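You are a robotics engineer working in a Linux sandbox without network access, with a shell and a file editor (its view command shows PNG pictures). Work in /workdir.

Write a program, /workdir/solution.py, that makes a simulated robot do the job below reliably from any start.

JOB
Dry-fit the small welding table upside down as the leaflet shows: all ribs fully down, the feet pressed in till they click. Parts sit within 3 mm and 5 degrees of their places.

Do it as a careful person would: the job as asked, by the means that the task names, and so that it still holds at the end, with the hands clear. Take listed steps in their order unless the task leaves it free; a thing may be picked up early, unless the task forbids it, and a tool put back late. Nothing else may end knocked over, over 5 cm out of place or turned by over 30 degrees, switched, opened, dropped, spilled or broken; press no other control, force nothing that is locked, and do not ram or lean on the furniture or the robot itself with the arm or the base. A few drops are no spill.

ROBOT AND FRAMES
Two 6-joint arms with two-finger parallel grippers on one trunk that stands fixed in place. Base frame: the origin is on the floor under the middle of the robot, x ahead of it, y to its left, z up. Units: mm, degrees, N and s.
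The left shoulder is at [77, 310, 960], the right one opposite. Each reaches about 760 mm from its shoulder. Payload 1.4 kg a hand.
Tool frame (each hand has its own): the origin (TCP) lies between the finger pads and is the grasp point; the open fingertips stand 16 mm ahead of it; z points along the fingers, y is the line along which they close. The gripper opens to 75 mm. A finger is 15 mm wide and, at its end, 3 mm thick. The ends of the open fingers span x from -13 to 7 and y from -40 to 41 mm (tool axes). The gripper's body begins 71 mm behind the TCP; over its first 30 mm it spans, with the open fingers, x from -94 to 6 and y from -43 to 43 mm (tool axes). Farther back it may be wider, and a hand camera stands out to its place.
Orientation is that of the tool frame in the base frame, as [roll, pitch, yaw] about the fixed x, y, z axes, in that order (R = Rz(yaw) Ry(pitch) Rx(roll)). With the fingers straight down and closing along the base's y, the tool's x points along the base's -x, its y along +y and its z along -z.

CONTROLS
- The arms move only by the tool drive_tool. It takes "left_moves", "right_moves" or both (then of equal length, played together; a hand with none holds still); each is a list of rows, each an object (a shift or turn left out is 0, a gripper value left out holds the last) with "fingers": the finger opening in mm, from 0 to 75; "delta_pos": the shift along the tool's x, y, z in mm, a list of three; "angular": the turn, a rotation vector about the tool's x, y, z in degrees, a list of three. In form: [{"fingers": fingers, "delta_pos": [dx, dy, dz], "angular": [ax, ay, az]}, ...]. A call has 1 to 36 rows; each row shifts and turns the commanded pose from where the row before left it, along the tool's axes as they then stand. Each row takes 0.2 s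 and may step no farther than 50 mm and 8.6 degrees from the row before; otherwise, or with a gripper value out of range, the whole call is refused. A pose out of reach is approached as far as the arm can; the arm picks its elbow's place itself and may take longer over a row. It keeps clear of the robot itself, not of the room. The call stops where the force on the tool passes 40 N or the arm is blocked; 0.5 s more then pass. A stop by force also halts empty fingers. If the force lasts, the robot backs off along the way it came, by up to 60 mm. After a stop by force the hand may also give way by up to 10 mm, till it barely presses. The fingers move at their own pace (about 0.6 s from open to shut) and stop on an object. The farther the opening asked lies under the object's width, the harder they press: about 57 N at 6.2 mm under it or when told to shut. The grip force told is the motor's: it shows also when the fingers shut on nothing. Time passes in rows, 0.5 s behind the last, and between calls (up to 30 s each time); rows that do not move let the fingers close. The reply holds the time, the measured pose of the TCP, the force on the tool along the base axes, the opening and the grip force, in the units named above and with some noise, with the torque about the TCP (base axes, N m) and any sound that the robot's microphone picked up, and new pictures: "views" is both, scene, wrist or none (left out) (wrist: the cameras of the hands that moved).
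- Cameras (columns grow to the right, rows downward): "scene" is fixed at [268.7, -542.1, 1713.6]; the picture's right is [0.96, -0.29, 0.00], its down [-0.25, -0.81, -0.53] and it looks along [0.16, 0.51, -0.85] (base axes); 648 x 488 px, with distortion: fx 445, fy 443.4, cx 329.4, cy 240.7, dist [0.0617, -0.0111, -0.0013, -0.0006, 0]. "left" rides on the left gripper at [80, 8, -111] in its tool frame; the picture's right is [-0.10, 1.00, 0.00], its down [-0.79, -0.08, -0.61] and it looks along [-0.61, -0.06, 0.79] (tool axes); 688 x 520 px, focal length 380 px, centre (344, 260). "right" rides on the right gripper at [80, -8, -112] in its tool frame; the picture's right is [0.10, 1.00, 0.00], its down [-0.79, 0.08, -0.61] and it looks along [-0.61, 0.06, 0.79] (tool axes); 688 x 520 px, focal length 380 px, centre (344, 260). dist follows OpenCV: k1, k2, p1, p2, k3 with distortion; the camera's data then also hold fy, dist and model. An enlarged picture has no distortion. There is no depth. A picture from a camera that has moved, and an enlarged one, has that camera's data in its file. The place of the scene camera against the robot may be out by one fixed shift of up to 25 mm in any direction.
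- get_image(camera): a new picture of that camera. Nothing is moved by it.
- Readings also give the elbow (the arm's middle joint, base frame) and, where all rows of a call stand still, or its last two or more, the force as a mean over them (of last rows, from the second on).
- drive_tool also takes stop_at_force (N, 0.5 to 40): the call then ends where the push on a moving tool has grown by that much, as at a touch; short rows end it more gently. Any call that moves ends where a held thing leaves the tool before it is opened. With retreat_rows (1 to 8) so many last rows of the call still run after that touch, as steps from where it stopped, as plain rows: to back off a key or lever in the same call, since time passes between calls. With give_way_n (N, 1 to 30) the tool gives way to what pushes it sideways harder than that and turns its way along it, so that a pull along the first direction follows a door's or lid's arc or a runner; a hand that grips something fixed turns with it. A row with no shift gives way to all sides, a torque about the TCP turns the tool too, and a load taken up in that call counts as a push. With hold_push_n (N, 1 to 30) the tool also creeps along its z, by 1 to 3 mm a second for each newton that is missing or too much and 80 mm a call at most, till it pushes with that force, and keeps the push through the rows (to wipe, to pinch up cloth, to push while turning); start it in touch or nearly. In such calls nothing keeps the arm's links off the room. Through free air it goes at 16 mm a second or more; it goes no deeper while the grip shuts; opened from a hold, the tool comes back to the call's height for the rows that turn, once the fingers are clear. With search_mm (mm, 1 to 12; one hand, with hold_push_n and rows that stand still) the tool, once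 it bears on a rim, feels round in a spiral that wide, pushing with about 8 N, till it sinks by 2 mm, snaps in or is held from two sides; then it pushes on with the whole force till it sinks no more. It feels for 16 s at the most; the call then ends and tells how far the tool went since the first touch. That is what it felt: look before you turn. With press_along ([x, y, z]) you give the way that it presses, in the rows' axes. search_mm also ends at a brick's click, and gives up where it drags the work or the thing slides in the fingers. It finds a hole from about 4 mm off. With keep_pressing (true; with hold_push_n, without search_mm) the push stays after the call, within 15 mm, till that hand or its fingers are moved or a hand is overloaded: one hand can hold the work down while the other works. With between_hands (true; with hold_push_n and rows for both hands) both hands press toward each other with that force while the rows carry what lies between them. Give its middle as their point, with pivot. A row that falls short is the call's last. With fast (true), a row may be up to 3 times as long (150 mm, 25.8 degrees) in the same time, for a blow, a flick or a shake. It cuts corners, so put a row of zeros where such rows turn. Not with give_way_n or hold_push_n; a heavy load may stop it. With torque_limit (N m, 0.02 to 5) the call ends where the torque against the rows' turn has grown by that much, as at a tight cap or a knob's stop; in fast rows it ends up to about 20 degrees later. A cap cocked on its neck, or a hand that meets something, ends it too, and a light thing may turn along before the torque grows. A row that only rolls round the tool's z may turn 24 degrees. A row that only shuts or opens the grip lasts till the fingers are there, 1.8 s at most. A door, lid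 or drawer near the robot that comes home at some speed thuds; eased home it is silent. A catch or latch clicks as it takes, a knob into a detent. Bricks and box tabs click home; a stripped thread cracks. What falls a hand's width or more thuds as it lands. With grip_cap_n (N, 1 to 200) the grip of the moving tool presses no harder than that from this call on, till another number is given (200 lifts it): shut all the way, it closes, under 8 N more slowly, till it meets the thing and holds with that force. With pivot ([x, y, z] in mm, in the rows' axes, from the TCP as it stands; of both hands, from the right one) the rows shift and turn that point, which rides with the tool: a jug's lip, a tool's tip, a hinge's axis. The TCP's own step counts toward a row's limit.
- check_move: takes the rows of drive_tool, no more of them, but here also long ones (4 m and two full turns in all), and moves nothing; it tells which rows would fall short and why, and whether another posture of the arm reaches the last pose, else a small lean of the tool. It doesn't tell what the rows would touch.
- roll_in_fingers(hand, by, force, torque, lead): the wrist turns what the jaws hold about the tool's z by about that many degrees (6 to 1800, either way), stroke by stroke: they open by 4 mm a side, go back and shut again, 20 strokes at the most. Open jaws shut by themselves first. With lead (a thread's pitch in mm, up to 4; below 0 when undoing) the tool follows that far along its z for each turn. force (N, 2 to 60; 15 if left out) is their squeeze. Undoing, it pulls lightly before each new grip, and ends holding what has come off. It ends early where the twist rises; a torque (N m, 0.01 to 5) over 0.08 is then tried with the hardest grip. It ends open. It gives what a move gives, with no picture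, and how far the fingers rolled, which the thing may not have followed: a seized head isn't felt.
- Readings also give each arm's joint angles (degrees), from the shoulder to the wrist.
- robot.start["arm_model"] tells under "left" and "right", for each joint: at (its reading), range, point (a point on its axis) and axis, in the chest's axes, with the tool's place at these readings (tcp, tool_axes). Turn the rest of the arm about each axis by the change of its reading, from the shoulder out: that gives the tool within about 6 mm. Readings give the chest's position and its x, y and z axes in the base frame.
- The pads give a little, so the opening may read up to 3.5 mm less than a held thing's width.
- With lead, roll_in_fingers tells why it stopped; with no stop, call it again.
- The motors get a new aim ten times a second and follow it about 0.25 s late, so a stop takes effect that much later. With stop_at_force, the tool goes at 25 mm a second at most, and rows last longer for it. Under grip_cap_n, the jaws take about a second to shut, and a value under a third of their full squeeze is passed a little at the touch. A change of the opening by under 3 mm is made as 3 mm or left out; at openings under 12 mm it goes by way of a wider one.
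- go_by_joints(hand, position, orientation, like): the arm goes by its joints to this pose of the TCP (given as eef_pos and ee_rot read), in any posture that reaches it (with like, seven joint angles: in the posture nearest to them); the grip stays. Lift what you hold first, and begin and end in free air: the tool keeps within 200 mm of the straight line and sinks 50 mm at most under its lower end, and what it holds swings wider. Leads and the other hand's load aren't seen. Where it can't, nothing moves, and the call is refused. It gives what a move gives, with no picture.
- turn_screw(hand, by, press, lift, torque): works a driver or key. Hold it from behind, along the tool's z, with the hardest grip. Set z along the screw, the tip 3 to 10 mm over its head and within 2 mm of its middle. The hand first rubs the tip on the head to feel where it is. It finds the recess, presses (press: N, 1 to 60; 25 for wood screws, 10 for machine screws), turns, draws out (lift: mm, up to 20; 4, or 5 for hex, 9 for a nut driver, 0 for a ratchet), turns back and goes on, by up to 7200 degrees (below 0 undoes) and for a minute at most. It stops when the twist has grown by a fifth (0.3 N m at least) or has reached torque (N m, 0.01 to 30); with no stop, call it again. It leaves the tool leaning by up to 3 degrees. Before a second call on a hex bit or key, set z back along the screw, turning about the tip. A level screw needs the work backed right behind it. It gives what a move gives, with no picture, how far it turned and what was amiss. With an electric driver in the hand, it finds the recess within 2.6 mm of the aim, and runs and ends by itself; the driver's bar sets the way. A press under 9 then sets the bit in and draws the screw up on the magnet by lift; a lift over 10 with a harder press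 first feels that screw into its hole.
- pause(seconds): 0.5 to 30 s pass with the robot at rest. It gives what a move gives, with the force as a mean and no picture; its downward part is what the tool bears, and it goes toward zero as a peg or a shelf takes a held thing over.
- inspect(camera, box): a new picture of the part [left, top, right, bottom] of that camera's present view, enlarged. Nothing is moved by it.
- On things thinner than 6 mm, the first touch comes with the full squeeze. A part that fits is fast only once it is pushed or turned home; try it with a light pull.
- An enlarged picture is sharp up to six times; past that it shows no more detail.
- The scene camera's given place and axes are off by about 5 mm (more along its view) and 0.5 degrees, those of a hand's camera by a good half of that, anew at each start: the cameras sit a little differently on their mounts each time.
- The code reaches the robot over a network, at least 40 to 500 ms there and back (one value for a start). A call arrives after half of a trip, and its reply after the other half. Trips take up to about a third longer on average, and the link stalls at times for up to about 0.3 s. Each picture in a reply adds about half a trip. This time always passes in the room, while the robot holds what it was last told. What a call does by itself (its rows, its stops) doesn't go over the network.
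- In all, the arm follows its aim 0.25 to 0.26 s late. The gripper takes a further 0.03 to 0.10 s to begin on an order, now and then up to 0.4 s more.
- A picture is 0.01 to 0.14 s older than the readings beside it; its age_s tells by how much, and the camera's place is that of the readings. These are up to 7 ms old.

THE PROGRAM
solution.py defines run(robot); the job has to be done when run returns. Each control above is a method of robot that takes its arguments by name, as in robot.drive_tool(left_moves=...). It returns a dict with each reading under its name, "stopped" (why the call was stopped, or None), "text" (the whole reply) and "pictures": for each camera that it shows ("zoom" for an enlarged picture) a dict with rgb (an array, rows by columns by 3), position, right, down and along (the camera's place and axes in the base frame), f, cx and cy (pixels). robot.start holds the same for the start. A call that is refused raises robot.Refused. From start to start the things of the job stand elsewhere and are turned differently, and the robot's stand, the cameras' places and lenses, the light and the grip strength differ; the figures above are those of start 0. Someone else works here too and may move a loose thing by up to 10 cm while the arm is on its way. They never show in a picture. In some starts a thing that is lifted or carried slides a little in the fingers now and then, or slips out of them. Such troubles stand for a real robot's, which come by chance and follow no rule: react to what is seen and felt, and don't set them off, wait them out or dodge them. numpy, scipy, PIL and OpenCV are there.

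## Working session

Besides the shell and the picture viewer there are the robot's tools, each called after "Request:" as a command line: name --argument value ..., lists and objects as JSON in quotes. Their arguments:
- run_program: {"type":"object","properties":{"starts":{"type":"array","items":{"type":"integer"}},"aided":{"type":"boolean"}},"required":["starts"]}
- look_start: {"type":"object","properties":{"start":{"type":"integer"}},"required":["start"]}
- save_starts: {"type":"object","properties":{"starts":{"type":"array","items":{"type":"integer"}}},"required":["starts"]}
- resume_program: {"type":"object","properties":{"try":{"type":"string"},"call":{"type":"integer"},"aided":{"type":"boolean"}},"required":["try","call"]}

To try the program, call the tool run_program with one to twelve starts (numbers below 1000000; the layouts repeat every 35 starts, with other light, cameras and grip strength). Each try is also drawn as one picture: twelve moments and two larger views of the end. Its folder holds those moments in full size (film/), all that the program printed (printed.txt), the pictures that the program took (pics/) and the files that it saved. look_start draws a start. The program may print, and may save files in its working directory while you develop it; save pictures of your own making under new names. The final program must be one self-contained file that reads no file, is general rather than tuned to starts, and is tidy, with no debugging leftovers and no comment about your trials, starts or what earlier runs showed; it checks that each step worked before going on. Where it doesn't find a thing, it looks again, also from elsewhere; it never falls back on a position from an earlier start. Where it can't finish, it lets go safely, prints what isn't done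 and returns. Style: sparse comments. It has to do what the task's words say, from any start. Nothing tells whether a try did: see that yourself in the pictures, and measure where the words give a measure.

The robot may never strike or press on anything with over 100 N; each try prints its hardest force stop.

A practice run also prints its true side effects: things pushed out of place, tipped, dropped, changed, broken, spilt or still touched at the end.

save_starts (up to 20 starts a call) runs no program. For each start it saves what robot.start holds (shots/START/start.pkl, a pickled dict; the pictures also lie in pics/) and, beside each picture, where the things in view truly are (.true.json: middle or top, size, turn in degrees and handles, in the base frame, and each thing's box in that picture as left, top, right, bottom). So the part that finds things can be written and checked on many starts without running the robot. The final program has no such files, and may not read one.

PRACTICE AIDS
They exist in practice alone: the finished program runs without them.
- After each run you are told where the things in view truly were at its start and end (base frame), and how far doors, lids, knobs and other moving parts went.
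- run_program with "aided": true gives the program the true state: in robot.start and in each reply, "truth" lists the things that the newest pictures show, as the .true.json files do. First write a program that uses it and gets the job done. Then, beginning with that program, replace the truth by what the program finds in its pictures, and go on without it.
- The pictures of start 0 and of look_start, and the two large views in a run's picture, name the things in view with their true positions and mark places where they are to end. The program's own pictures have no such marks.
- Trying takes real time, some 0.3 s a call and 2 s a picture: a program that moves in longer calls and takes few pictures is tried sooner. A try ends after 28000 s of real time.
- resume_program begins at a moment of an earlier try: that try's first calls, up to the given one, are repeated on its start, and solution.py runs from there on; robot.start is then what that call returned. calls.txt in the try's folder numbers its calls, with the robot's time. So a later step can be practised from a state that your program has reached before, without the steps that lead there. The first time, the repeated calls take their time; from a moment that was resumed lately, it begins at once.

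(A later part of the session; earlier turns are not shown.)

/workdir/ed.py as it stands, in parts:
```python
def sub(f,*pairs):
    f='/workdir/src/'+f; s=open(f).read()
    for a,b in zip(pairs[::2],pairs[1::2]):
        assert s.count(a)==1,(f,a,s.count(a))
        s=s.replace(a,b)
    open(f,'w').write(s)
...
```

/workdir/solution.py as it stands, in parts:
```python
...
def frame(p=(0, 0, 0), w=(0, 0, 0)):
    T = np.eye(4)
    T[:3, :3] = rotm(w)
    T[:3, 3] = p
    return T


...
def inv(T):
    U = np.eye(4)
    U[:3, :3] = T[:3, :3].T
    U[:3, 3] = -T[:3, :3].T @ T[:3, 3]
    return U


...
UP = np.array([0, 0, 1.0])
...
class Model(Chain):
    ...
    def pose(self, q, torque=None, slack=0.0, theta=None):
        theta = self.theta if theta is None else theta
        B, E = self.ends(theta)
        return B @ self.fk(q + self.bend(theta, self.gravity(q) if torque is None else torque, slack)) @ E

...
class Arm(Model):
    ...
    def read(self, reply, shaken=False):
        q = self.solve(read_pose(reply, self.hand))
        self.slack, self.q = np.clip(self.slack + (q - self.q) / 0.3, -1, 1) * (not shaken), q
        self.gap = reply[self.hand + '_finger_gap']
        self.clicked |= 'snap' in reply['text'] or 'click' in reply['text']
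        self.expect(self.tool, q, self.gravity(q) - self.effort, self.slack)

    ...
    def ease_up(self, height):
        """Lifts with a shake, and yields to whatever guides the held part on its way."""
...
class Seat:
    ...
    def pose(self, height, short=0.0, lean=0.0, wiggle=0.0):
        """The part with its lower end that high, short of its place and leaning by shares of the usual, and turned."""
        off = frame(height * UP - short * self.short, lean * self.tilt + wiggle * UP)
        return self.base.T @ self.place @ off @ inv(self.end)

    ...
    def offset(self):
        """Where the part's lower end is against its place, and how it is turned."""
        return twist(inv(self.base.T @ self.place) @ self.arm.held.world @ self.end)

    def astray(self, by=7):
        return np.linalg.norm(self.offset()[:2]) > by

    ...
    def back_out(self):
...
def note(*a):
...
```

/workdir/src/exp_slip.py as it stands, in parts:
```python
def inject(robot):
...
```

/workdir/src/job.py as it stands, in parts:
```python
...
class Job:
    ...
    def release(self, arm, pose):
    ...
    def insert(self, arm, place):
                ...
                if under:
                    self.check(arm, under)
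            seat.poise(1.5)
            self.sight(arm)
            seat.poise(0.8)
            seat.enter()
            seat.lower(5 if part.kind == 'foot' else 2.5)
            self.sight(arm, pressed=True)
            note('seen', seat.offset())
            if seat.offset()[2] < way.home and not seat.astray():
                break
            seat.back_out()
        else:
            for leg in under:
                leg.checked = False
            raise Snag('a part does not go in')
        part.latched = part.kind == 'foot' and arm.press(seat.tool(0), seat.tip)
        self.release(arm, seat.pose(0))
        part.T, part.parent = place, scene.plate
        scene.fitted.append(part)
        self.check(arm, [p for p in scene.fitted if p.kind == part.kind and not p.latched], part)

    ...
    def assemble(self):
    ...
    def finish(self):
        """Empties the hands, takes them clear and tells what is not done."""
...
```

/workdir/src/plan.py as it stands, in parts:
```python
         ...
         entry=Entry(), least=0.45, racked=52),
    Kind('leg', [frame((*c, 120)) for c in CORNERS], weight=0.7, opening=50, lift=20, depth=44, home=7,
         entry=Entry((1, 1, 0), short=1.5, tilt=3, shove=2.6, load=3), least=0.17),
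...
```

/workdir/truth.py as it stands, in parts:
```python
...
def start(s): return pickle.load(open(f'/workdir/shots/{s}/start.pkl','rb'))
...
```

```bash
cd /workdir && python - <<'E'
from ed import *
sub('job.py',
"""            note('seen', seat.offset())
            if seat.offset()[2] < way.home and not seat.astray():
                break
            seat.back_out()
        else:
            for leg in under:
""","""            note('seen', seat.offset())
            height = seat.offset()[2]
            if height < way.home and not seat.astray():
                break
            if part.kind == 'leg' and 5 < height - way.depth < 25:  # it has slid down in the fingers
                part.T = part.T @ frame((way.depth - height) * UP)
            seat.back_out()
        else:
            arm.ease_up(25)
            for leg in under:
""",
"self.release(arm, seat.pose(0))","self.release(arm, seat.pose(max(height - 7, 0)))")
sub('plan.py',"depth=44, home=7,","depth=44, home=24,")
E
cat > src/exp_slide.py <<'E'
def experiment(robot, job=None):
    rng = np.random.default_rng(int(abs(robot.start['left_eef_pos'][0] * 1000)))
    insert = Job.insert
    def slid(self, arm, place):
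        part = arm.held
        if part.kind == 'leg' and not getattr(part, 'was', 0) and rng.random() < 0.7:
            part.was = 1; d = rng.uniform(7, 19)
            part.T = part.T @ frame(d * UP); note('FORCED slide', d)
        insert(self, arm, place)
    Job.insert = slid
    job = Job(robot)
    job.assemble(); job.finish()
E
echo '{"most":8,"exp":"/workdir/src/exp_slide.py"}' > conf.json; ./build.sh final; awk 'length>124' solution.py; ./build.sh dev; cat src/scene.py
```

```text
2492 solution.py
        starts += [T @ middle @ move @ inv(middle) for T in places if np.linalg.norm((T - near)[:2, 3]) < 60 for move in cocked]
2649 solution.py


def yaw_of(T):
    return np.degrees(np.arctan2(T[1, 0], T[0, 0]))


def agreement(sets, parts=None, least=0.2):
    share, count = np.array([e.match(parts, least) for e in sets]).T
    return share @ count / max(count.sum(), 1e-6), count.sum()


def showing(views, parts, screens, most):
    """The views that show most of these parts."""
    seen = [Edges(v, parts, screens).weight.sum() for v in views]
    return [views[i] for i in np.argsort(seen)[::-1][:most] if seen[i] > 3]


def surprise(node):
    d = twist(inv(node.T0) @ node.T)
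    return d @ np.linalg.solve(node.cov, d)


def overlap(a, b):
    """How deep two parts' bounding boxes lie in each other."""
    def depth(p, q):
        P = apply(inv(q.world) @ p.world, np.vstack([hull_balls(p.shape)[:, :3], p.shape.hull.mean(0)]))
        return np.minimum(P - q.shape.hull[0], q.shape.hull[1] - P).min(1).max() + 2.5
    return max(depth(a, b), depth(b, a))


def openness(views, T, screens):
    """How well the views bear out that a leg's end at the pose T is open: it is then darker inside than on its rim."""
    rings = apply(spin(2, np.arange(0, 360, 90)), [(r, a, 0) for r in (13.8, 14.2, 9.5, 11.5) for a in range(-8, 9, 4)])
    shifts = np.array([(x, y, 0) for x, y in product(np.linspace(-2.25, 2.25, 7), repeat=2)])
    P, total = apply(T, (rings + shifts[:, None, None]).reshape(len(shifts), -1, 3)), 0.0
    for view in views:
        eye, uv = view.camera[:3, 3], view.project(P)
        facing = apply(inv(T), eye)[2] > 0.28 * np.linalg.norm(eye - T[:3, 3])
        if facing and view.shows(uv).all() and not hidden(P[len(P) // 2], eye, screens).any():
            rim, inside = cv2.remap(view.log, np.float32(uv), None, cv2.INTER_LINEAR).reshape(len(P), 4, 2, -1).mean(-1).T
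            total += np.clip(np.sort(rim - inside, 0)[1].max() - 0.12, -0.1, 0.3)
    return total


def blackness(views, part, plate, screens):
    """The share of a part's bulk that looks far darker than the plate, where several views show both."""
    corners = [c for low, high in part.shape.boxes for c in product(*np.linspace(low + 2, high - 2, 3).T)]
    P, grey = apply(part.T, corners), apply(plate.T, list(product(range(-120, 121, 20), range(-70, 71, 20), [20])))
    dark = []
    for view in views:
        uv, around = view.project(P), view.project(grey)
        uv, around = uv[view.shows(uv) & ~hidden(P, view.camera[:3, 3], screens)], around[view.shows(around)]
        if len(uv) > len(P) / 8 and len(around) > 20:
            own, others = (view.log[tuple(at[:, ::-1].astype(int).T)].mean(1) for at in (uv, around))
            dark.append(own < np.median(others) - 0.55)
    return np.concatenate(dark).mean() if len(dark) > 1 else 0.0


END_OVER_END = frame((0, 0, -120)) @ FLIP


class Scene:
    def __init__(self):
        self.plate = None
        self.fitted, self.loose, self.lost, self.fixed = [], [], [], []

    def parts(self, without=()):
        return [p for p in [self.plate] + self.fitted + self.loose + self.fixed if p not in without]

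    def inland(self, P):
        """How far inside the bench's outline these points lie."""
        return self.mosaic.at(self.inside, P)

    def on_plate(self, part):
        return (np.abs(apply(inv(self.plate.T), part.middle)[:2]) < (150, 100)).all()

    def calibrate(self, views):
        """Finds the plate, and from its pictures each arm's errors."""
        arms = list(dict.fromkeys(v.arm for v in views))
        for T in Mosaic(views).plates():
            plate, before = Part('plate', T), [(a.theta, a.P, a.learnt_at) for a in arms]
            if all(self.learn_from([v for v in views if v.arm is arm], plate) >= 2 for arm in arms):
                left, right = (arm.base + arm.theta[6:9] for arm in arms)
                drift = frame(w=(0, 0, np.degrees(np.arctan2(right[0] - left[0], left[1] - right[1]))))
                drift[:2, 3] = (left + right - apply(drift, arms[0].base + arms[1].base))[:2] / 2
                for arm in arms:
                    arm.rebase(inv(drift))
                self.plate = Part('plate', inv(drift) @ T)
                for view in views:
                    view.arm.expect(view.tool, *view.tool.reading)
                return True
            for arm, state in zip(arms, before):
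                arm.theta, arm.P, arm.learnt_at = state
        return False

    def learn_from(self, views, plate):
        parts = [plate] + self.fitted

        def shown(view):
            view.arm.expect(view.tool, *view.tool.reading)
            return Edges(view, [plate], parts).weight.sum()

        used = []
        for view in 2 * sorted(views, key=shown, reverse=True):
            if view not in used and shown(view) >= 25:
                share, count = agreement(fit([view], parts, [view.tool]))
                if (share > 0.7 and count > 25 if used else share > 0.8 and count > 80) and surprise(view.tool) < 30:
                    view.arm.learn(view.tool)
                    used.append(view)
        for view in views:
            shown(view)
        return len(used)

    def find_plate(self, views):
        """Finds the plate anew, with what is on it; it may have been moved."""
        plate, before = self.plate, self.plate.T
        yaws = yaw_of(before) + np.arange(-45, 46, 1.5)
        grid = Grid(before[:2, 3] - 320, before[:2, 3] + 320, 2.0)
        found = guesses(grid, views, 'plate', frame((0, 0, before[2, 3])), yaws, 4)
        rated = []
        for T in [before] + [T for _, T in found]:
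            plate.expect(T, spread(3, 3, 0.01, 0.002, 0.002, 1.5))
            rated.append((self.confirm(plate, views, self.fitted), plate.T))
        plate.T = max(rated, key=lambda r: r[0])[1]
        used = [self.learn_from([v for v in views if v.arm is arm], plate) for arm in dict.fromkeys(v.arm for v in views)]
        note('find plate', np.array([r[0] for r in rated]) * 10, twist(inv(before) @ plate.T), used)
        if max(used) < 2:
            plate.T = before
        return max(used) >= 2

    def confirm(self, part, views, others, most=4):
        """Fits a part to the views that show it best; gives the share of its edges that they bear out."""
        parts = [part] + [p for p in others if p.parent is part]
        views = showing(views, parts, others + [part], most)
        return agreement(fit(views, parts, [part], others + [part]))[0] if views else 0.0

    def furnish(self, views):
        mosaic = Mosaic(views)
        self.mosaic, (self.inside, self.bare) = mosaic, mosaic.bench()
        leaflet = Part('leaflet', mosaic.leaflet(), spread(12, 25, 12, 1.5, 2, 2))
        self.confirm(leaflet, views, [])
        self.fixed = [leaflet]

    def gather(self, views, kind):
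        """Looks for those parts of a kind that have not been seen yet."""
        way, solid = KINDS[kind], [p for p in self.parts() if 'rack' not in p.kind]
        missing = way.count - sum(p.kind == kind for p in solid + self.lost)
        found, rated = [], []
        for score, T in guesses(BENCH_GRID, views, kind, *way.rests[0], 2 * missing + 6) if missing else ():
            part = Part(kind, T, way.doubt(T, 2))
            if score > way.least and all(overlap(part, p) < 3 for p in solid + [p for _, p in found]):
                found.append((score, part))
        for score, part in found:
            share = self.confirm(part, views, solid + [p for _, p in found[:missing] if p is not part])
            if share > 0.55:
                rated.append((score * min(share, 0.72) ** 2, part))
        for _, part in sorted(rated, key=lambda r: -r[0]):
            if missing and all(overlap(part, p) < 3 for p in self.loose):
                self.loose.append(part)
                part.checked = kind == 'leg' and openness(views, part.T, self.parts()) > 0.4
                note('open', openness(views, part.T, self.parts())) if kind == 'leg' else 0
                missing -= 1
        note('gather', kind, missing, np.array(sorted((r[0] * 100 for r in rated), reverse=True)))

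    def lose(self, part):
        self.loose = [p for p in self.loose if p is not part]
        part.T, part.parent, part.searches, part.checked = part.world, None, 0, False
        self.lost.append(part)

    def unfit(self, part):
        if part in self.fitted:
            self.fitted.remove(part)
            part.T, part.parent = part.world, None
            self.loose.append(part)

    def review(self, views):
        """Fits the loose parts to these views; one that they should show but do not counts as lost."""
        for part in list(self.loose):
            T, others = part.T, self.parts([part])
            if sum(Edges(v, [part], others + [part]).weight.sum() for v in views) > 100:
                part.expect(T, KINDS[part.kind].doubt(T, 1.5))
                share = self.confirm(part, views, others, 6)
                note('review', part.kind, share, twist(inv(T) @ part.T))
                if share < 0.68:
                    part.T = T
                if share < 0.45:
                    self.lose(part)

    def empty(self, place):
        return not any(np.allclose(p.T[:3, 3], place[:3, 3], atol=3) for p in self.fitted)

    def seek(self, views, lost, near):
        """Looks for a lost part: upright anywhere in view, in one of its places, or any way up close to the pose near."""
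        known, shape, way, rng = self.parts(), lost.shape, KINDS[lost.kind], np.random.default_rng(0)
        fresh = {view: unexplained(view, known) for view in views}
        middle, size = frame(shape.hull.mean(0)), np.ptp(shape.hull, axis=0)
        swing = np.array([np.degrees(5 / np.delete(size, i).max()) for i in range(3)])
        solid = [p for p in known if p.kind not in ('leaflet', 'long', 'cross') or p.parent]
        places = [self.plate.T @ place for place in way.places if self.empty(place)]

        def sunk(T):
            """How many of the part's points lie within other things; racks and the plate have slots for an upright rib."""
            for off in ((T - place) @ middle[:, 3] for place in places):
                if np.linalg.norm(off[:2]) < 3 and abs(T[2, 2]) > 0.99 or lost.kind == 'foot' and np.linalg.norm(off) < 20:
                    return 0
            space = Space([p for p in solid if p.kind in KINDS or not way.rib or T[2, 2] < 0.97], exact=True)
            return (space.clearance(apply(T, shape.pieces[:, :3])[:, None], np.zeros(1), BENCH - 2) < -1).sum()

        def rated(T):
            """How much more of the pictures a pose explains, and the share of its edges that they bear out."""
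            part = Part(lost.kind, T, pivoting(middle, spread(2.5, 2.5, 2.5, *swing)))
            best = showing(views, [part], known + [part], 6) if len(views) > 6 else views
            sets, gain = fit(best or views[:1], [part], [part], known + [part]), 0
            for edges in sets:
                new = fresh[edges.view][tuple(edges.uv[:, ::-1].astype(int).T)]
                gain += edges.weight @ np.minimum(2.2 * edges.support() - 1.1, new)
            if lost.kind == 'foot' and self.on_plate(part):
                gain += 200 * max(blackness(views, part, self.plate, known) - 0.7, 0)
            return gain - min(10 * sunk(part.T), 40 + 0.4 * abs(gain)), agreement(sets)[0], part.T

        patch = Part('plate', frame((*(near @ middle)[:2, 3], BENCH)))
        starts = tumbled(showing(views, [patch], [], 6) or views, known, lost.kind, near, 40)
        starts += [T for rest in way.rests for _, T in guesses(BENCH_GRID, views, lost.kind, *rest, 10)]
        starts += [shifted(T, z * UP) for T in places for z in np.arange(0, way.depth + 3, 6)]
        cocked = [frame(rise * UP, rotm((0, 0, bearing)) @ (tilt, 0, 0))
                  for rise, tilt in ((6, 18), (9, 35), (12, 60)) for bearing in range(0, 360, 45) if lost.kind == 'foot']
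        starts += [T @ middle @ move @ inv(middle) for T in places if np.linalg.norm((T - near)[:2, 3]) < 60 for move in cocked]
        found = [rated(T) for T in starts]
        flips = [frame(w=90 * n * axis) for axis in np.eye(3) for n in ((1, 2, 3) if lost.kind == 'foot' else (2,))]
        for _ in range(3):
            for *_, T in sorted(found, key=lambda f: -f[0])[:3]:
                moves = flips + [frame(rng.normal(size=3) * 4, rng.normal(size=3) * swing * 2) for _ in range(6)]
                found += [rated(T @ middle @ move @ inv(middle)) for move in moves]
        gain, share, T = max(found, key=lambda f: f[0])
        note('SEEK', lost.kind, gain, share, sunk(T), apply(T, middle[:3, 3]), np.degrees(np.arccos(T[2, 2])), blackness(views, Part(lost.kind, T), self.plate, known))
        if share > 0.64 and gain > 30:
            ends = (T, T @ END_OVER_END) if lost.kind == 'leg' else (T,)
            lost.T = max(ends, key=lambda end: openness(views, end, known) + end[2, 2] / 100)
            note('ends', np.array([openness(views, end, known) for end in ends]) * 10, lost.T[:3, 2] * 10) if len(ends) > 1 else 0
            self.lost.remove(lost)
            self.loose.append(lost)
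        return lost in self.loose

    def add_racks(self):
        for kind in ('long', 'cross'):
            ribs = np.array([p.T for p in self.loose if p.kind == kind])
            if not len(ribs) or any(p.kind == kind + ' rack' for p in self.fixed):
                continue
            yaw = np.median([yaw_of(T) for T in ribs])
            self.fixed.append(Part(kind + ' rack', frame((*ribs[:, :2, 3].mean(0), BENCH), (0, 0, yaw))))
```

```bash
cd /workdir && python - <<'E'
from ed import *
sub('scene.py',"""        starts += [T @ middle @ move @ inv(middle) for T in places if np.linalg.norm((T - near)[:2, 3]) < 60 for move in cocked]
""","""        starts += [T @ middle @ move @ inv(middle)
                   for T in places if np.linalg.norm((T - near)[:2, 3]) < 60 for move in cocked]
""")
E
cat > src/exp_slide.py <<'E'
exec(open('/workdir/src/exp_slip.py').read())
def experiment(robot, job=None):
    rng = np.random.default_rng(int(abs(robot.start['left_eef_pos'][0] * 1000)))
    inject(robot)
    insert = Job.insert
    def slid(self, arm, place):
        part = arm.held
        if part.kind == 'leg' and not getattr(part, 'was', 0) and rng.random() < 0.6:
            part.was = 1; d = rng.uniform(7, 19)
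            part.T = part.T @ frame(d * UP); note('FORCED slide', d)
        insert(self, arm, place)
    Job.insert = slid
    job = Job(robot)
    job.assemble(); job.finish()
E
echo '{"most":8,"exp":"/workdir/src/exp_slide.py","p":{"long":0.08,"cross":0.06,"foot":0.1,"leg":0.08}}' > conf.json; ./build.sh final; awk 'length>124' solution.py; cp solution.py final_v3.py; ./build.sh dev
```

```text
2493 solution.py
2650 solution.py
```

Request:
run_program --starts '[274,275,276,277,278,279,280,281,282,283,284,285]' --aided true

```text
start 274: the program ran to its end; ended at 2183 s after 784 calls; force stops 0; side effects: none; picture: runs/058_start274/film.png
truly, at the start (base frame, mm): slotted table plate middle [483.0, -3.0, 743.0], turned -82.0 degrees; long tabbed rib middle [374.0, 328.0, 773.0], turned 8.0 degrees; long tabbed rib middle [379.0, 292.0, 773.0], turned 8.0 degrees; long tabbed rib middle [384.0, 257.0, 773.0], turned 8.0 degrees; long tabbed rib middle [389.0, 221.0, 773.0], turned 8.0 degrees; short cross rib middle [525.0, -235.0, 770.0], turned -12.0 degrees; short cross rib middle [517.0, -271.0, 770.0], turned -12.0 degrees; short cross rib middle [510.0, -306.0, 770.0], turned -12.0 degrees; short cross rib middle [503.0, -341.0, 770.0], turned -12.0 degrees; short cross rib middle [495.0, -376.0, 770.0], turned -12.0 degrees; short cross rib middle [488.0, -411.0, 770.0], turned -12.0 degrees; square tube leg middle [452.0, 405.0, 800.0], turned 7.0 degrees; square tube leg middle [365.0, 474.0, 800.0], turned 82.0 degrees; square tube leg middle [552.0, 393.0, 800.0], turned 90.0 degrees; square tube leg middle [531.0, 472.0, 800.0], turned -87.0 degrees; push-in foot middle [277.0, -23.0, 752.0], turned -163.0 degrees
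truly, at the end (base frame, mm): slotted table plate middle [480.0, -3.0, 743.0], turned -82.0 degrees; long tabbed rib middle [395.0, -15.0, 765.0], turned -82.0 degrees; long tabbed rib middle [431.0, -10.0, 765.0], turned -82.0 degrees; long tabbed rib middle [528.0, 3.0, 765.0], turned -82.0 degrees; long tabbed rib middle [564.0, 8.0, 765.0], turned -82.0 degrees; short cross rib middle [462.0, 131.0, 768.0], turned 8.0 degrees; short cross rib middle [466.0, 95.0, 768.0], turned 8.0 degrees; short cross rib middle [475.0, 29.0, 768.0], turned 8.0 degrees; short cross rib middle [484.0, -36.0, 768.0], turned 8.0 degrees; short cross rib middle [497.0, -137.0, 768.0], turned 8.0 degrees; short cross rib middle [492.0, -101.0, 768.0], turned 8.0 degrees; square tube leg middle [531.0, 122.0, 806.0], turned 8.0 degrees; square tube leg middle [562.0, -110.0, 806.0], turned -83.0 degrees; square tube leg middle [397.0, 104.0, 806.0], turned 97.0 degrees; square tube leg middle [428.0, -129.0, 806.0], turned -172.0 degrees; push-in foot middle [562.0, -110.0, 866.0], turned 98.0 degrees
The table is dry-fitted.

start 275: the program ran to its end; ended at 1941 s after 707 calls; force stops 0; side effects: none; picture: runs/058_start275/film.png
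truly, at the start (base frame, mm): slotted table plate middle [480.0, 26.0, 743.0], turned -91.0 degrees; long tabbed rib middle [385.0, 406.0, 773.0], turned 8.0 degrees; long tabbed rib middle [391.0, 370.0, 773.0], turned 8.0 degrees; long tabbed rib middle [396.0, 335.0, 773.0], turned 8.0 degrees; long tabbed rib middle [401.0, 299.0, 773.0], turned 8.0 degrees; short cross rib middle [519.0, -178.0, 770.0], turned 12.0 degrees; short cross rib middle [527.0, -214.0, 770.0], turned 12.0 degrees; short cross rib middle [534.0, -249.0, 770.0], turned 12.0 degrees; short cross rib middle [542.0, -284.0, 770.0], turned 12.0 degrees; short cross rib middle [549.0, -319.0, 770.0], turned 12.0 degrees; short cross rib middle [556.0, -355.0, 770.0], turned 12.0 degrees; square tube leg middle [282.0, 142.0, 800.0], turned 39.0 degrees; square tube leg middle [365.0, 539.0, 800.0], turned 66.0 degrees; square tube leg middle [637.0, 266.0, 800.0], turned -102.0 degrees; square tube leg middle [558.0, 242.0, 800.0], turned -84.0 degrees; push-in foot middle [285.0, -185.0, 752.0], turned 16.0 degrees
truly, at the end (base frame, mm): slotted table plate middle [474.0, 27.0, 743.0], turned -78.0 degrees; long tabbed rib middle [522.0, 37.0, 765.0], turned -78.0 degrees; long tabbed rib middle [391.0, 9.0, 765.0], turned -78.0 degrees; long tabbed rib middle [426.0, 16.0, 765.0], turned -78.0 degrees; long tabbed rib middle [557.0, 45.0, 765.0], turned -78.0 degrees; short cross rib middle [481.0, -6.0, 768.0], turned 12.0 degrees; short cross rib middle [467.0, 59.0, 768.0], turned 12.0 degrees; short cross rib middle [502.0, -105.0, 768.0], turned 12.0 degrees; short cross rib middle [495.0, -70.0, 768.0], turned 12.0 degrees; short cross rib middle [453.0, 124.0, 768.0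], turned 12.0 degrees; short cross rib middle [445.0, 159.0, 768.0], turned -168.0 degrees; square tube leg middle [564.0, -74.0, 806.0], turned -78.0 degrees; square tube leg middle [514.0, 155.0, 806.0], turned 12.0 degrees; square tube leg middle [383.0, 127.0, 806.0], turned -78.0 degrees; square tube leg middle [433.0, -102.0, 806.0], turned -168.0 degrees; push-in foot middle [433.0, -102.0, 866.0], turned -78.0 degrees
The table is dry-fitted.

start 276: the program ran to its end; ended at 1907 s after 734 calls; force stops 0; side effects: none; picture: runs/058_start276/film.png
truly, at the start (base frame, mm): slotted table plate middle [455.0, 9.0, 743.0], turned -179.0 degrees; long tabbed rib middle [390.0, 292.0, 773.0], turned 0.0 degrees; long tabbed rib middle [389.0, 256.0, 773.0], turned 0.0 degrees; long tabbed rib middle [389.0, 220.0, 773.0], turned 0.0 degrees; long tabbed rib middle [389.0, 184.0, 773.0], turned 0.0 degrees; short cross rib middle [538.0, -208.0, 770.0], turned -10.0 degrees; short cross rib middle [532.0, -243.0, 770.0], turned -10.0 degrees; short cross rib middle [526.0, -279.0, 770.0], turned -10.0 degrees; short cross rib middle [519.0, -314.0, 770.0], turned -10.0 degrees; short cross rib middle [513.0, -350.0, 770.0], turned -10.0 degrees; short cross rib middle [507.0, -385.0, 770.0], turned -10.0 degrees; square tube leg middle [461.0, 390.0, 800.0], turned 176.0 degrees; square tube leg middle [292.0, 555.0, 800.0], turned -73.0 degrees; square tube leg middle [603.0, 237.0, 800.0], turned 118.0 degrees; square tube leg middle [391.0, 491.0, 800.0], turned 71.0 degrees; push-in foot middle [380.0, -274.0, 752.0], turned 106.0 degrees
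truly, at the end (base frame, mm): slotted table plate middle [375.0, 12.0, 743.0], turned -180.0 degrees; long tabbed rib middle [375.0, -73.0, 765.0], turned 0.0 degrees; long tabbed rib middle [375.0, -37.0, 765.0], turned 0.0 degrees; long tabbed rib middle [375.0, 61.0, 765.0], turned 0.0 degrees; long tabbed rib middle [375.0, 97.0, 765.0], turned 0.0 degrees; short cross rib middle [240.0, 12.0, 768.0], turned 90.0 degrees; short cross rib middle [276.0, 12.0, 768.0], turned 90.0 degrees; short cross rib middle [474.0, 13.0, 768.0], turned 90.0 degrees; short cross rib middle [510.0, 13.0, 768.0], turned 90.0 degrees; short cross rib middle [342.0, 12.0, 768.0], turned 90.0 degrees; short cross rib middle [408.0, 12.0, 768.0], turned 90.0 degrees; square tube leg middle [258.0, -56.0, 806.0], turned 90.0 degrees; square tube leg middle [492.0, 79.0, 806.0], turned -90.0 degrees; square tube leg middle [258.0, 79.0, 806.0], turned 0.0 degrees; square tube leg middle [492.0, -55.0, 806.0], turned 0.0 degrees; push-in foot middle [258.0, 79.0, 866.0], turned -90.0 degrees
The table is dry-fitted.

start 277: the program ran to its end; ended at 1867 s after 707 calls; force stops 0; side effects: none; picture: runs/058_start277/film.png
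truly, at the start (base frame, mm): slotted table plate middle [451.0, -72.0, 743.0], turned -88.0 degrees; long tabbed rib middle [372.0, 275.0, 773.0], turned 2.0 degrees; long tabbed rib middle [373.0, 239.0, 773.0], turned 2.0 degrees; long tabbed rib middle [374.0, 203.0, 773.0], turned 2.0 degrees; long tabbed rib middle [375.0, 167.0, 773.0], turned 2.0 degrees; short cross rib middle [447.0, -279.0, 770.0], turned 4.0 degrees; short cross rib middle [449.0, -315.0, 770.0], turned 4.0 degrees; short cross rib middle [451.0, -351.0, 770.0], turned 4.0 degrees; short cross rib middle [453.0, -386.0, 770.0], turned 4.0 degrees; short cross rib middle [456.0, -422.0, 770.0], turned 4.0 degrees; short cross rib middle [458.0, -458.0, 770.0], turned 4.0 degrees; square tube leg middle [399.0, 339.0, 800.0], turned 167.0 degrees; square tube leg middle [279.0, 342.0, 800.0], turned 45.0 degrees; square tube leg middle [298.0, 426.0, 800.0], turned 34.0 degrees; square tube leg middle [509.0, 426.0, 800.0], turned 137.0 degrees; push-in foot middle [390.0, -589.0, 752.0], turned -168.0 degrees
truly, at the end (base frame, mm): slotted table plate middle [448.0, -73.0, 743.0], turned -87.0 degrees; long tabbed rib middle [363.0, -77.0, 765.0], turned -87.0 degrees; long tabbed rib middle [398.0, -75.0, 765.0], turned -87.0 degrees; long tabbed rib middle [497.0, -70.0, 765.0], turned -87.0 degrees; long tabbed rib middle [532.0, -69.0, 765.0], turned 93.0 degrees; short cross rib middle [449.0, -106.0, 768.0], turned 3.0 degrees; short cross rib middle [446.0, -40.0, 768.0], turned 3.0 degrees; short cross rib middle [454.0, -207.0, 768.0], turned 3.0 degrees; short cross rib middle [452.0, -172.0, 768.0], turned 3.0 degrees; short cross rib middle [442.0, 26.0, 768.0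], turned 3.0 degrees; short cross rib middle [441.0, 62.0, 768.0], turned 3.0 degrees; square tube leg middle [509.0, 47.0, 806.0], turned -177.0 degrees; square tube leg middle [520.0, -187.0, 806.0], turned 3.0 degrees; square tube leg middle [374.0, 41.0, 806.0], turned 3.0 degrees; square tube leg middle [386.0, -193.0, 806.0], turned 3.0 degrees; push-in foot middle [374.0, 41.0, 866.0], turned 3.0 degrees
The table is dry-fitted.

start 278: the program ran to its end; ended at 1914 s after 729 calls; force stops 0; side effects: none; picture: runs/058_start278/film.png
truly, at the start (base frame, mm): slotted table plate middle [376.0, -98.0, 743.0], turned -139.0 degrees; long tabbed rib middle [425.0, 235.0, 773.0], turned 1.0 degrees; long tabbed rib middle [426.0, 199.0, 773.0], turned 1.0 degrees; long tabbed rib middle [426.0, 163.0, 773.0], turned 1.0 degrees; long tabbed rib middle [427.0, 127.0, 773.0], turned 1.0 degrees; short cross rib middle [510.0, -337.0, 770.0], turned -3.0 degrees; short cross rib middle [509.0, -373.0, 770.0], turned -3.0 degrees; short cross rib middle [507.0, -409.0, 770.0], turned -3.0 degrees; short cross rib middle [505.0, -445.0, 770.0], turned -3.0 degrees; short cross rib middle [504.0, -481.0, 770.0], turned -3.0 degrees; short cross rib middle [502.0, -517.0, 770.0], turned -3.0 degrees; square tube leg middle [234.0, 189.0, 800.0], turned -69.0 degrees; square tube leg middle [547.0, 318.0, 800.0], turned -176.0 degrees; square tube leg middle [308.0, 300.0, 800.0], turned 0.0 degrees; square tube leg middle [604.0, 16.0, 800.0], turned 54.0 degrees; push-in foot middle [365.0, -438.0, 752.0], turned 31.0 degrees
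truly, at the end (base frame, mm): slotted table plate middle [337.0, -70.0, 743.0], turned -96.0 degrees; long tabbed rib middle [386.0, -75.0, 765.0], turned -96.0 degrees; long tabbed rib middle [288.0, -65.0, 765.0], turned -96.0 degrees; long tabbed rib middle [252.0, -62.0, 765.0], turned 84.0 degrees; long tabbed rib middle [421.0, -78.0, 765.0], turned -96.0 degrees; short cross rib middle [340.0, -37.0, 768.0], turned -6.0 degrees; short cross rib middle [333.0, -103.0, 768.0], turned -6.0 degrees; short cross rib middle [350.0, 64.0, 768.0], turned -6.0 degrees; short cross rib middle [346.0, 29.0, 768.0], turned -6.0 degrees; short cross rib middle [327.0, -169.0, 768.0], turned -6.0 degrees; short cross rib middle [323.0, -205.0, 768.0], turned -6.0 degrees; square tube leg middle [415.0, 40.0, 806.0], turned -96.0 degrees; square tube leg middle [258.0, -179.0, 806.0], turned 84.0 degrees; square tube leg middle [281.0, 53.0, 806.0], turned -96.0 degrees; square tube leg middle [392.0, -193.0, 806.0], turned 84.0 degrees; push-in foot middle [392.0, -193.0, 866.0], turned 84.0 degrees
The table is dry-fitted.

start 279: the program ran to its end; ended at 2423 s after 809 calls; force stops 0; side effects: none; picture: runs/058_start279/film.png
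truly, at the start (base frame, mm): slotted table plate middle [426.0, -41.0, 743.0], turned -89.0 degrees; long tabbed rib middle [387.0, 267.0, 773.0], turned -6.0 degrees; long tabbed rib middle [383.0, 231.0, 773.0], turned -6.0 degrees; long tabbed rib middle [379.0, 195.0, 773.0], turned -6.0 degrees; long tabbed rib middle [375.0, 160.0, 773.0], turned -6.0 degrees; short cross rib middle [484.0, -271.0, 770.0], turned 16.0 degrees; short cross rib middle [494.0, -306.0, 770.0], turned 16.0 degrees; short cross rib middle [503.0, -341.0, 770.0], turned 16.0 degrees; short cross rib middle [513.0, -375.0, 770.0], turned 16.0 degrees; short cross rib middle [523.0, -410.0, 770.0], turned 16.0 degrees; short cross rib middle [532.0, -445.0, 770.0], turned 16.0 degrees; square tube leg middle [434.0, 351.0, 800.0], turned 108.0 degrees; square tube leg middle [483.0, 414.0, 800.0], turned -84.0 degrees; square tube leg middle [383.0, 371.0, 800.0], turned 97.0 degrees; square tube leg middle [607.0, 288.0, 800.0], turned -82.0 degrees; push-in foot middle [275.0, -480.0, 752.0], turned -1.0 degrees
truly, at the end (base frame, mm): slotted table plate middle [424.0, -41.0, 743.0], turned -88.0 degrees; long tabbed rib middle [473.0, -40.0, 765.0], turned 92.0 degrees; long tabbed rib middle [338.0, -44.0, 765.0], turned -88.0 degrees; long tabbed rib middle [374.0, -43.0, 765.0], turned -88.0 degrees; long tabbed rib middle [508.0, -39.0, 765.0], turned 92.0 degrees; short cross rib middle [422.0, -8.0, 768.0], turned 2.0 degrees; short cross rib middle [424.0, -74.0, 768.0], turned 2.0 degrees; short cross rib middle [419.0, 94.0, 768.0], turned 2.0 degrees; short cross rib middle [420.0, 57.0, 768.0], turned 2.0 degrees; short cross rib middle [426.0, -141.0, 768.0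], turned 2.0 degrees; short cross rib middle [427.0, -177.0, 768.0], turned 2.0 degrees; square tube leg middle [353.0, 73.0, 806.0], turned 92.0 degrees; square tube leg middle [359.0, -160.0, 806.0], turned -179.0 degrees; square tube leg middle [488.0, 77.0, 806.0], turned 92.0 degrees; square tube leg middle [493.0, -157.0, 806.0], turned -178.0 degrees; push-in foot middle [493.0, -157.0, 866.0], turned 92.0 degrees
The table is dry-fitted.

start 280: the program ran to its end; ended at 2341 s after 856 calls; force stops 0; side effects: none; picture: runs/058_start280/film.png
truly, at the start (base frame, mm): slotted table plate middle [494.0, -7.0, 743.0], turned -159.0 degrees; long tabbed rib middle [504.0, 297.0, 773.0], turned -3.0 degrees; long tabbed rib middle [502.0, 261.0, 773.0], turned -3.0 degrees; long tabbed rib middle [500.0, 225.0, 773.0], turned -3.0 degrees; long tabbed rib middle [498.0, 189.0, 773.0], turned -3.0 degrees; short cross rib middle [567.0, -210.0, 770.0], turned -1.0 degrees; short cross rib middle [567.0, -246.0, 770.0], turned -1.0 degrees; short cross rib middle [566.0, -282.0, 770.0], turned -1.0 degrees; short cross rib middle [566.0, -318.0, 770.0], turned -1.0 degrees; short cross rib middle [566.0, -354.0, 770.0], turned -1.0 degrees; short cross rib middle [565.0, -390.0, 770.0], turned -1.0 degrees; square tube leg middle [540.0, 405.0, 800.0], turned -153.0 degrees; square tube leg middle [402.0, 399.0, 800.0], turned 58.0 degrees; square tube leg middle [448.0, 510.0, 800.0], turned 64.0 degrees; square tube leg middle [390.0, 496.0, 800.0], turned 113.0 degrees; push-in foot middle [343.0, -293.0, 752.0], turned -155.0 degrees
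truly, at the end (base frame, mm): slotted table plate middle [434.0, -35.0, 743.0], turned 171.0 degrees; long tabbed rib middle [447.0, 49.0, 765.0], turned -9.0 degrees; long tabbed rib middle [441.0, 13.0, 765.0], turned -9.0 degrees; long tabbed rib middle [421.0, -119.0, 765.0], turned 171.0 degrees; long tabbed rib middle [426.0, -84.0, 765.0], turned -9.0 degrees; short cross rib middle [301.0, -15.0, 768.0], turned 81.0 degrees; short cross rib middle [336.0, -21.0, 768.0], turned 81.0 degrees; short cross rib middle [467.0, -40.0, 768.0], turned 81.0 degrees; short cross rib middle [401.0, -30.0, 768.0], turned 81.0 degrees; short cross rib middle [568.0, -56.0, 768.0], turned 81.0 degrees; short cross rib middle [532.0, -50.0, 768.0], turned 81.0 degrees; square tube leg middle [540.0, -119.0, 806.0], turned 171.0 degrees; square tube leg middle [560.0, 14.0, 806.0], turned -9.0 degrees; square tube leg middle [308.0, -84.0, 806.0], turned -99.0 degrees; square tube leg middle [328.0, 49.0, 806.0], turned 81.0 degrees; push-in foot middle [540.0, -119.0, 866.0], turned -99.0 degrees
The table is dry-fitted.

start 281: the program ran to its end; ended at 1855 s after 718 calls; force stops 0; side effects: none; picture: runs/058_start281/film.png
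truly, at the start (base frame, mm): slotted table plate middle [421.0, -62.0, 743.0], turned -176.0 degrees; long tabbed rib middle [423.0, 329.0, 773.0], turned -8.0 degrees; long tabbed rib middle [418.0, 293.0, 773.0], turned -8.0 degrees; long tabbed rib middle [414.0, 257.0, 773.0], turned -8.0 degrees; long tabbed rib middle [409.0, 221.0, 773.0], turned -8.0 degrees; short cross rib middle [417.0, -214.0, 770.0], turned 2.0 degrees; short cross rib middle [419.0, -250.0, 770.0], turned 2.0 degrees; short cross rib middle [420.0, -286.0, 770.0], turned 2.0 degrees; short cross rib middle [421.0, -322.0, 770.0], turned 2.0 degrees; short cross rib middle [423.0, -357.0, 770.0], turned 2.0 degrees; short cross rib middle [424.0, -393.0, 770.0], turned 2.0 degrees; square tube leg middle [303.0, 448.0, 800.0], turned -100.0 degrees; square tube leg middle [289.0, 139.0, 800.0], turned -22.0 degrees; square tube leg middle [231.0, 172.0, 800.0], turned -163.0 degrees; square tube leg middle [286.0, 534.0, 800.0], turned -6.0 degrees; push-in foot middle [229.0, 102.0, 752.0], turned 137.0 degrees
truly, at the end (base frame, mm): slotted table plate middle [419.0, -61.0, 743.0], turned -177.0 degrees; long tabbed rib middle [423.0, -146.0, 765.0], turned 3.0 degrees; long tabbed rib middle [414.0, 24.0, 765.0], turned 3.0 degrees; long tabbed rib middle [416.0, -12.0, 765.0], turned 3.0 degrees; long tabbed rib middle [421.0, -110.0, 765.0], turned 3.0 degrees; short cross rib middle [385.0, -62.0, 768.0], turned 93.0 degrees; short cross rib middle [451.0, -59.0, 768.0], turned 93.0 degrees; short cross rib middle [320.0, -65.0, 768.0], turned 93.0 degrees; short cross rib middle [284.0, -67.0, 768.0], turned 93.0 degrees; short cross rib middle [517.0, -56.0, 768.0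], turned 93.0 degrees; short cross rib middle [553.0, -54.0, 768.0], turned 93.0 degrees; square tube leg middle [298.0, 0.0, 806.0], turned -177.0 degrees; square tube leg middle [538.0, -123.0, 806.0], turned -87.0 degrees; square tube leg middle [305.0, -134.0, 806.0], turned -177.0 degrees; square tube leg middle [532.0, 11.0, 806.0], turned 3.0 degrees; push-in foot middle [298.0, 0.0, 866.0], turned 3.0 degrees
The table is dry-fitted.

start 282: the program ran to its end; ended at 1875 s after 655 calls; force stops 0; side effects: none; picture: runs/058_start282/film.png
truly, at the start (base frame, mm): slotted table plate middle [425.0, -123.0, 743.0], turned 168.0 degrees; long tabbed rib middle [507.0, 244.0, 773.0], turned -3.0 degrees; long tabbed rib middle [505.0, 208.0, 773.0], turned -3.0 degrees; long tabbed rib middle [503.0, 172.0, 773.0], turned -3.0 degrees; long tabbed rib middle [502.0, 136.0, 773.0], turned -3.0 degrees; short cross rib middle [479.0, -320.0, 770.0], turned -16.0 degrees; short cross rib middle [469.0, -355.0, 770.0], turned -16.0 degrees; short cross rib middle [459.0, -389.0, 770.0], turned -16.0 degrees; short cross rib middle [449.0, -424.0, 770.0], turned -16.0 degrees; short cross rib middle [438.0, -458.0, 770.0], turned -16.0 degrees; short cross rib middle [428.0, -493.0, 770.0], turned -16.0 degrees; square tube leg middle [355.0, 301.0, 800.0], turned -39.0 degrees; square tube leg middle [575.0, 41.0, 800.0], turned -84.0 degrees; square tube leg middle [316.0, 385.0, 800.0], turned -84.0 degrees; square tube leg middle [280.0, 285.0, 800.0], turned -50.0 degrees; push-in foot middle [285.0, -527.0, 752.0], turned -144.0 degrees
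truly, at the end (base frame, mm): slotted table plate middle [424.0, -121.0, 743.0], turned 168.0 degrees; long tabbed rib middle [442.0, -38.0, 765.0], turned -12.0 degrees; long tabbed rib middle [434.0, -73.0, 765.0], turned -12.0 degrees; long tabbed rib middle [406.0, -204.0, 765.0], turned -12.0 degrees; long tabbed rib middle [413.0, -169.0, 765.0], turned -12.0 degrees; short cross rib middle [521.0, -142.0, 768.0], turned 78.0 degrees; short cross rib middle [556.0, -150.0, 768.0], turned 78.0 degrees; short cross rib middle [392.0, -114.0, 768.0], turned 78.0 degrees; short cross rib middle [456.0, -128.0, 768.0], turned 78.0 degrees; short cross rib middle [327.0, -100.0, 768.0], turned 78.0 degrees; short cross rib middle [292.0, -93.0, 768.0], turned 78.0 degrees; square tube leg middle [324.0, -31.0, 806.0], turned -12.0 degrees; square tube leg middle [553.0, -81.0, 806.0], turned -102.0 degrees; square tube leg middle [296.0, -162.0, 806.0], turned 78.0 degrees; square tube leg middle [523.0, -212.0, 806.0], turned 168.0 degrees; push-in foot middle [553.0, -81.0, 866.0], turned 168.0 degrees
The table is dry-fitted.

start 283: the program ran to its end; ended at 2483 s after 876 calls; force stops 0; side effects: none; picture: runs/058_start283/film.png
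truly, at the start (base frame, mm): slotted table plate middle [438.0, -8.0, 743.0], turned 4.0 degrees; long tabbed rib middle [427.0, 281.0, 773.0], turned 24.0 degrees; long tabbed rib middle [441.0, 248.0, 773.0], turned 24.0 degrees; long tabbed rib middle [456.0, 215.0, 773.0], turned 24.0 degrees; long tabbed rib middle [470.0, 182.0, 773.0], turned 24.0 degrees; short cross rib middle [488.0, -242.0, 770.0], turned -2.0 degrees; short cross rib middle [486.0, -278.0, 770.0], turned -2.0 degrees; short cross rib middle [485.0, -314.0, 770.0], turned -2.0 degrees; short cross rib middle [484.0, -350.0, 770.0], turned -2.0 degrees; short cross rib middle [483.0, -386.0, 770.0], turned -2.0 degrees; short cross rib middle [482.0, -422.0, 770.0], turned -2.0 degrees; square tube leg middle [371.0, 482.0, 800.0], turned 94.0 degrees; square tube leg middle [570.0, 386.0, 800.0], turned 105.0 degrees; square tube leg middle [306.0, 388.0, 800.0], turned 80.0 degrees; square tube leg middle [402.0, 385.0, 800.0], turned -79.0 degrees; push-in foot middle [241.0, 81.0, 752.0], turned -139.0 degrees
truly, at the end (base frame, mm): slotted table plate middle [399.0, -35.0, 743.0], turned -24.0 degrees; long tabbed rib middle [434.0, 43.0, 765.0], turned -25.0 degrees; long tabbed rib middle [419.0, 10.0, 765.0], turned -25.0 degrees; long tabbed rib middle [378.0, -79.0, 765.0], turned -25.0 degrees; long tabbed rib middle [364.0, -112.0, 765.0], turned -25.0 degrees; short cross rib middle [522.0, -91.0, 768.0], turned 65.0 degrees; short cross rib middle [369.0, -21.0, 768.0], turned 65.0 degrees; short cross rib middle [429.0, -48.0, 768.0], turned 65.0 degrees; short cross rib middle [489.0, -75.0, 768.0], turned 65.0 degrees; short cross rib middle [309.0, 7.0, 768.0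], turned 66.0 degrees; short cross rib middle [276.0, 22.0, 768.0], turned 65.0 degrees; square tube leg middle [533.0, -23.0, 806.0], turned 65.0 degrees; square tube leg middle [265.0, -47.0, 806.0], turned 66.0 degrees; square tube leg middle [477.0, -144.0, 806.0], turned -23.0 degrees; square tube leg middle [320.0, 76.0, 806.0], turned -115.0 degrees; push-in foot middle [265.0, -47.0, 866.0], turned -114.0 degrees
The table is dry-fitted.

start 284: the program ran to its end; ended at 1816 s after 667 calls; force stops 0; side effects: none; picture: runs/058_start284/film.png
truly, at the start (base frame, mm): slotted table plate middle [494.0, -72.0, 743.0], turned 177.0 degrees; long tabbed rib middle [455.0, 216.0, 773.0], turned 0.0 degrees; long tabbed rib middle [455.0, 180.0, 773.0], turned 0.0 degrees; long tabbed rib middle [455.0, 144.0, 773.0], turned 0.0 degrees; long tabbed rib middle [455.0, 108.0, 773.0], turned 0.0 degrees; short cross rib middle [430.0, -296.0, 770.0], turned 2.0 degrees; short cross rib middle [431.0, -332.0, 770.0], turned 2.0 degrees; short cross rib middle [432.0, -368.0, 770.0], turned 2.0 degrees; short cross rib middle [434.0, -404.0, 770.0], turned 2.0 degrees; short cross rib middle [435.0, -440.0, 770.0], turned 2.0 degrees; short cross rib middle [436.0, -476.0, 770.0], turned 2.0 degrees; square tube leg middle [313.0, 286.0, 800.0], turned -13.0 degrees; square tube leg middle [533.0, 355.0, 800.0], turned -132.0 degrees; square tube leg middle [715.0, 167.0, 800.0], turned 160.0 degrees; square tube leg middle [696.0, 279.0, 800.0], turned -135.0 degrees; push-in foot middle [392.0, -232.0, 752.0], turned -98.0 degrees
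truly, at the end (base frame, mm): slotted table plate middle [375.0, -43.0, 743.0], turned 177.0 degrees; long tabbed rib middle [379.0, 42.0, 765.0], turned -3.0 degrees; long tabbed rib middle [377.0, 6.0, 765.0], turned -3.0 degrees; long tabbed rib middle [372.0, -92.0, 765.0], turned -3.0 degrees; long tabbed rib middle [370.0, -128.0, 765.0], turned -3.0 degrees; short cross rib middle [408.0, -45.0, 768.0], turned 87.0 degrees; short cross rib middle [342.0, -41.0, 768.0], turned 87.0 degrees; short cross rib middle [474.0, -48.0, 768.0], turned 87.0 degrees; short cross rib middle [276.0, -38.0, 768.0], turned 87.0 degrees; short cross rib middle [510.0, -50.0, 768.0], turned 87.0 degrees; short cross rib middle [240.0, -36.0, 768.0], turned 87.0 degrees; square tube leg middle [496.0, 18.0, 806.0], turned -93.0 degrees; square tube leg middle [488.0, -116.0, 806.0], turned 177.0 degrees; square tube leg middle [261.0, 31.0, 806.0], turned 87.0 degrees; square tube leg middle [255.0, -104.0, 806.0], turned 177.0 degrees; push-in foot middle [496.0, 18.0, 866.0], turned 177.0 degrees
The table is dry-fitted.

start 285: the program ran to its end; ended at 1862 s after 715 calls; force stops 0; side effects: none; picture: runs/058_start285/film.png
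truly, at the start (base frame, mm): slotted table plate middle [540.0, 7.0, 743.0], turned 38.0 degrees; long tabbed rib middle [465.0, 335.0, 773.0], turned -2.0 degrees; long tabbed rib middle [464.0, 300.0, 773.0], turned -2.0 degrees; long tabbed rib middle [462.0, 264.0, 773.0], turned -2.0 degrees; long tabbed rib middle [461.0, 228.0, 773.0], turned -2.0 degrees; short cross rib middle [566.0, -242.0, 770.0], turned 8.0 degrees; short cross rib middle [571.0, -277.0, 770.0], turned 8.0 degrees; short cross rib middle [575.0, -313.0, 770.0], turned 8.0 degrees; short cross rib middle [580.0, -349.0, 770.0], turned 8.0 degrees; short cross rib middle [585.0, -384.0, 770.0], turned 8.0 degrees; short cross rib middle [590.0, -420.0, 770.0], turned 8.0 degrees; square tube leg middle [592.0, 417.0, 800.0], turned -130.0 degrees; square tube leg middle [776.0, 294.0, 800.0], turned 97.0 degrees; square tube leg middle [502.0, 446.0, 800.0], turned 15.0 degrees; square tube leg middle [709.0, 399.0, 800.0], turned 153.0 degrees; push-in foot middle [324.0, 136.0, 752.0], turned -30.0 degrees
truly, at the end (base frame, mm): slotted table plate middle [415.0, -25.0, 743.0], turned -7.0 degrees; long tabbed rib middle [425.0, 59.0, 765.0], turned -7.0 degrees; long tabbed rib middle [420.0, 24.0, 765.0], turned -7.0 degrees; long tabbed rib middle [405.0, -110.0, 765.0], turned -7.0 degrees; long tabbed rib middle [409.0, -74.0, 765.0], turned -7.0 degrees; short cross rib middle [448.0, -29.0, 768.0], turned 83.0 degrees; short cross rib middle [382.0, -22.0, 768.0], turned 83.0 degrees; short cross rib middle [549.0, -41.0, 768.0], turned 83.0 degrees; short cross rib middle [514.0, -37.0, 768.0], turned 83.0 degrees; short cross rib middle [317.0, -14.0, 768.0], turned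 83.0 degrees; short cross rib middle [281.0, -10.0, 768.0], turned 83.0 degrees; square tube leg middle [524.0, -106.0, 806.0], turned 173.0 degrees; square tube leg middle [291.0, -79.0, 806.0], turned 174.0 degrees; square tube leg middle [539.0, 28.0, 806.0], turned -7.0 degrees; square tube leg middle [306.0, 55.0, 806.0], turned 83.0 degrees; push-in foot middle [539.0, 28.0, 866.0], turned 83.0 degrees
The table is dry-fitted.
```

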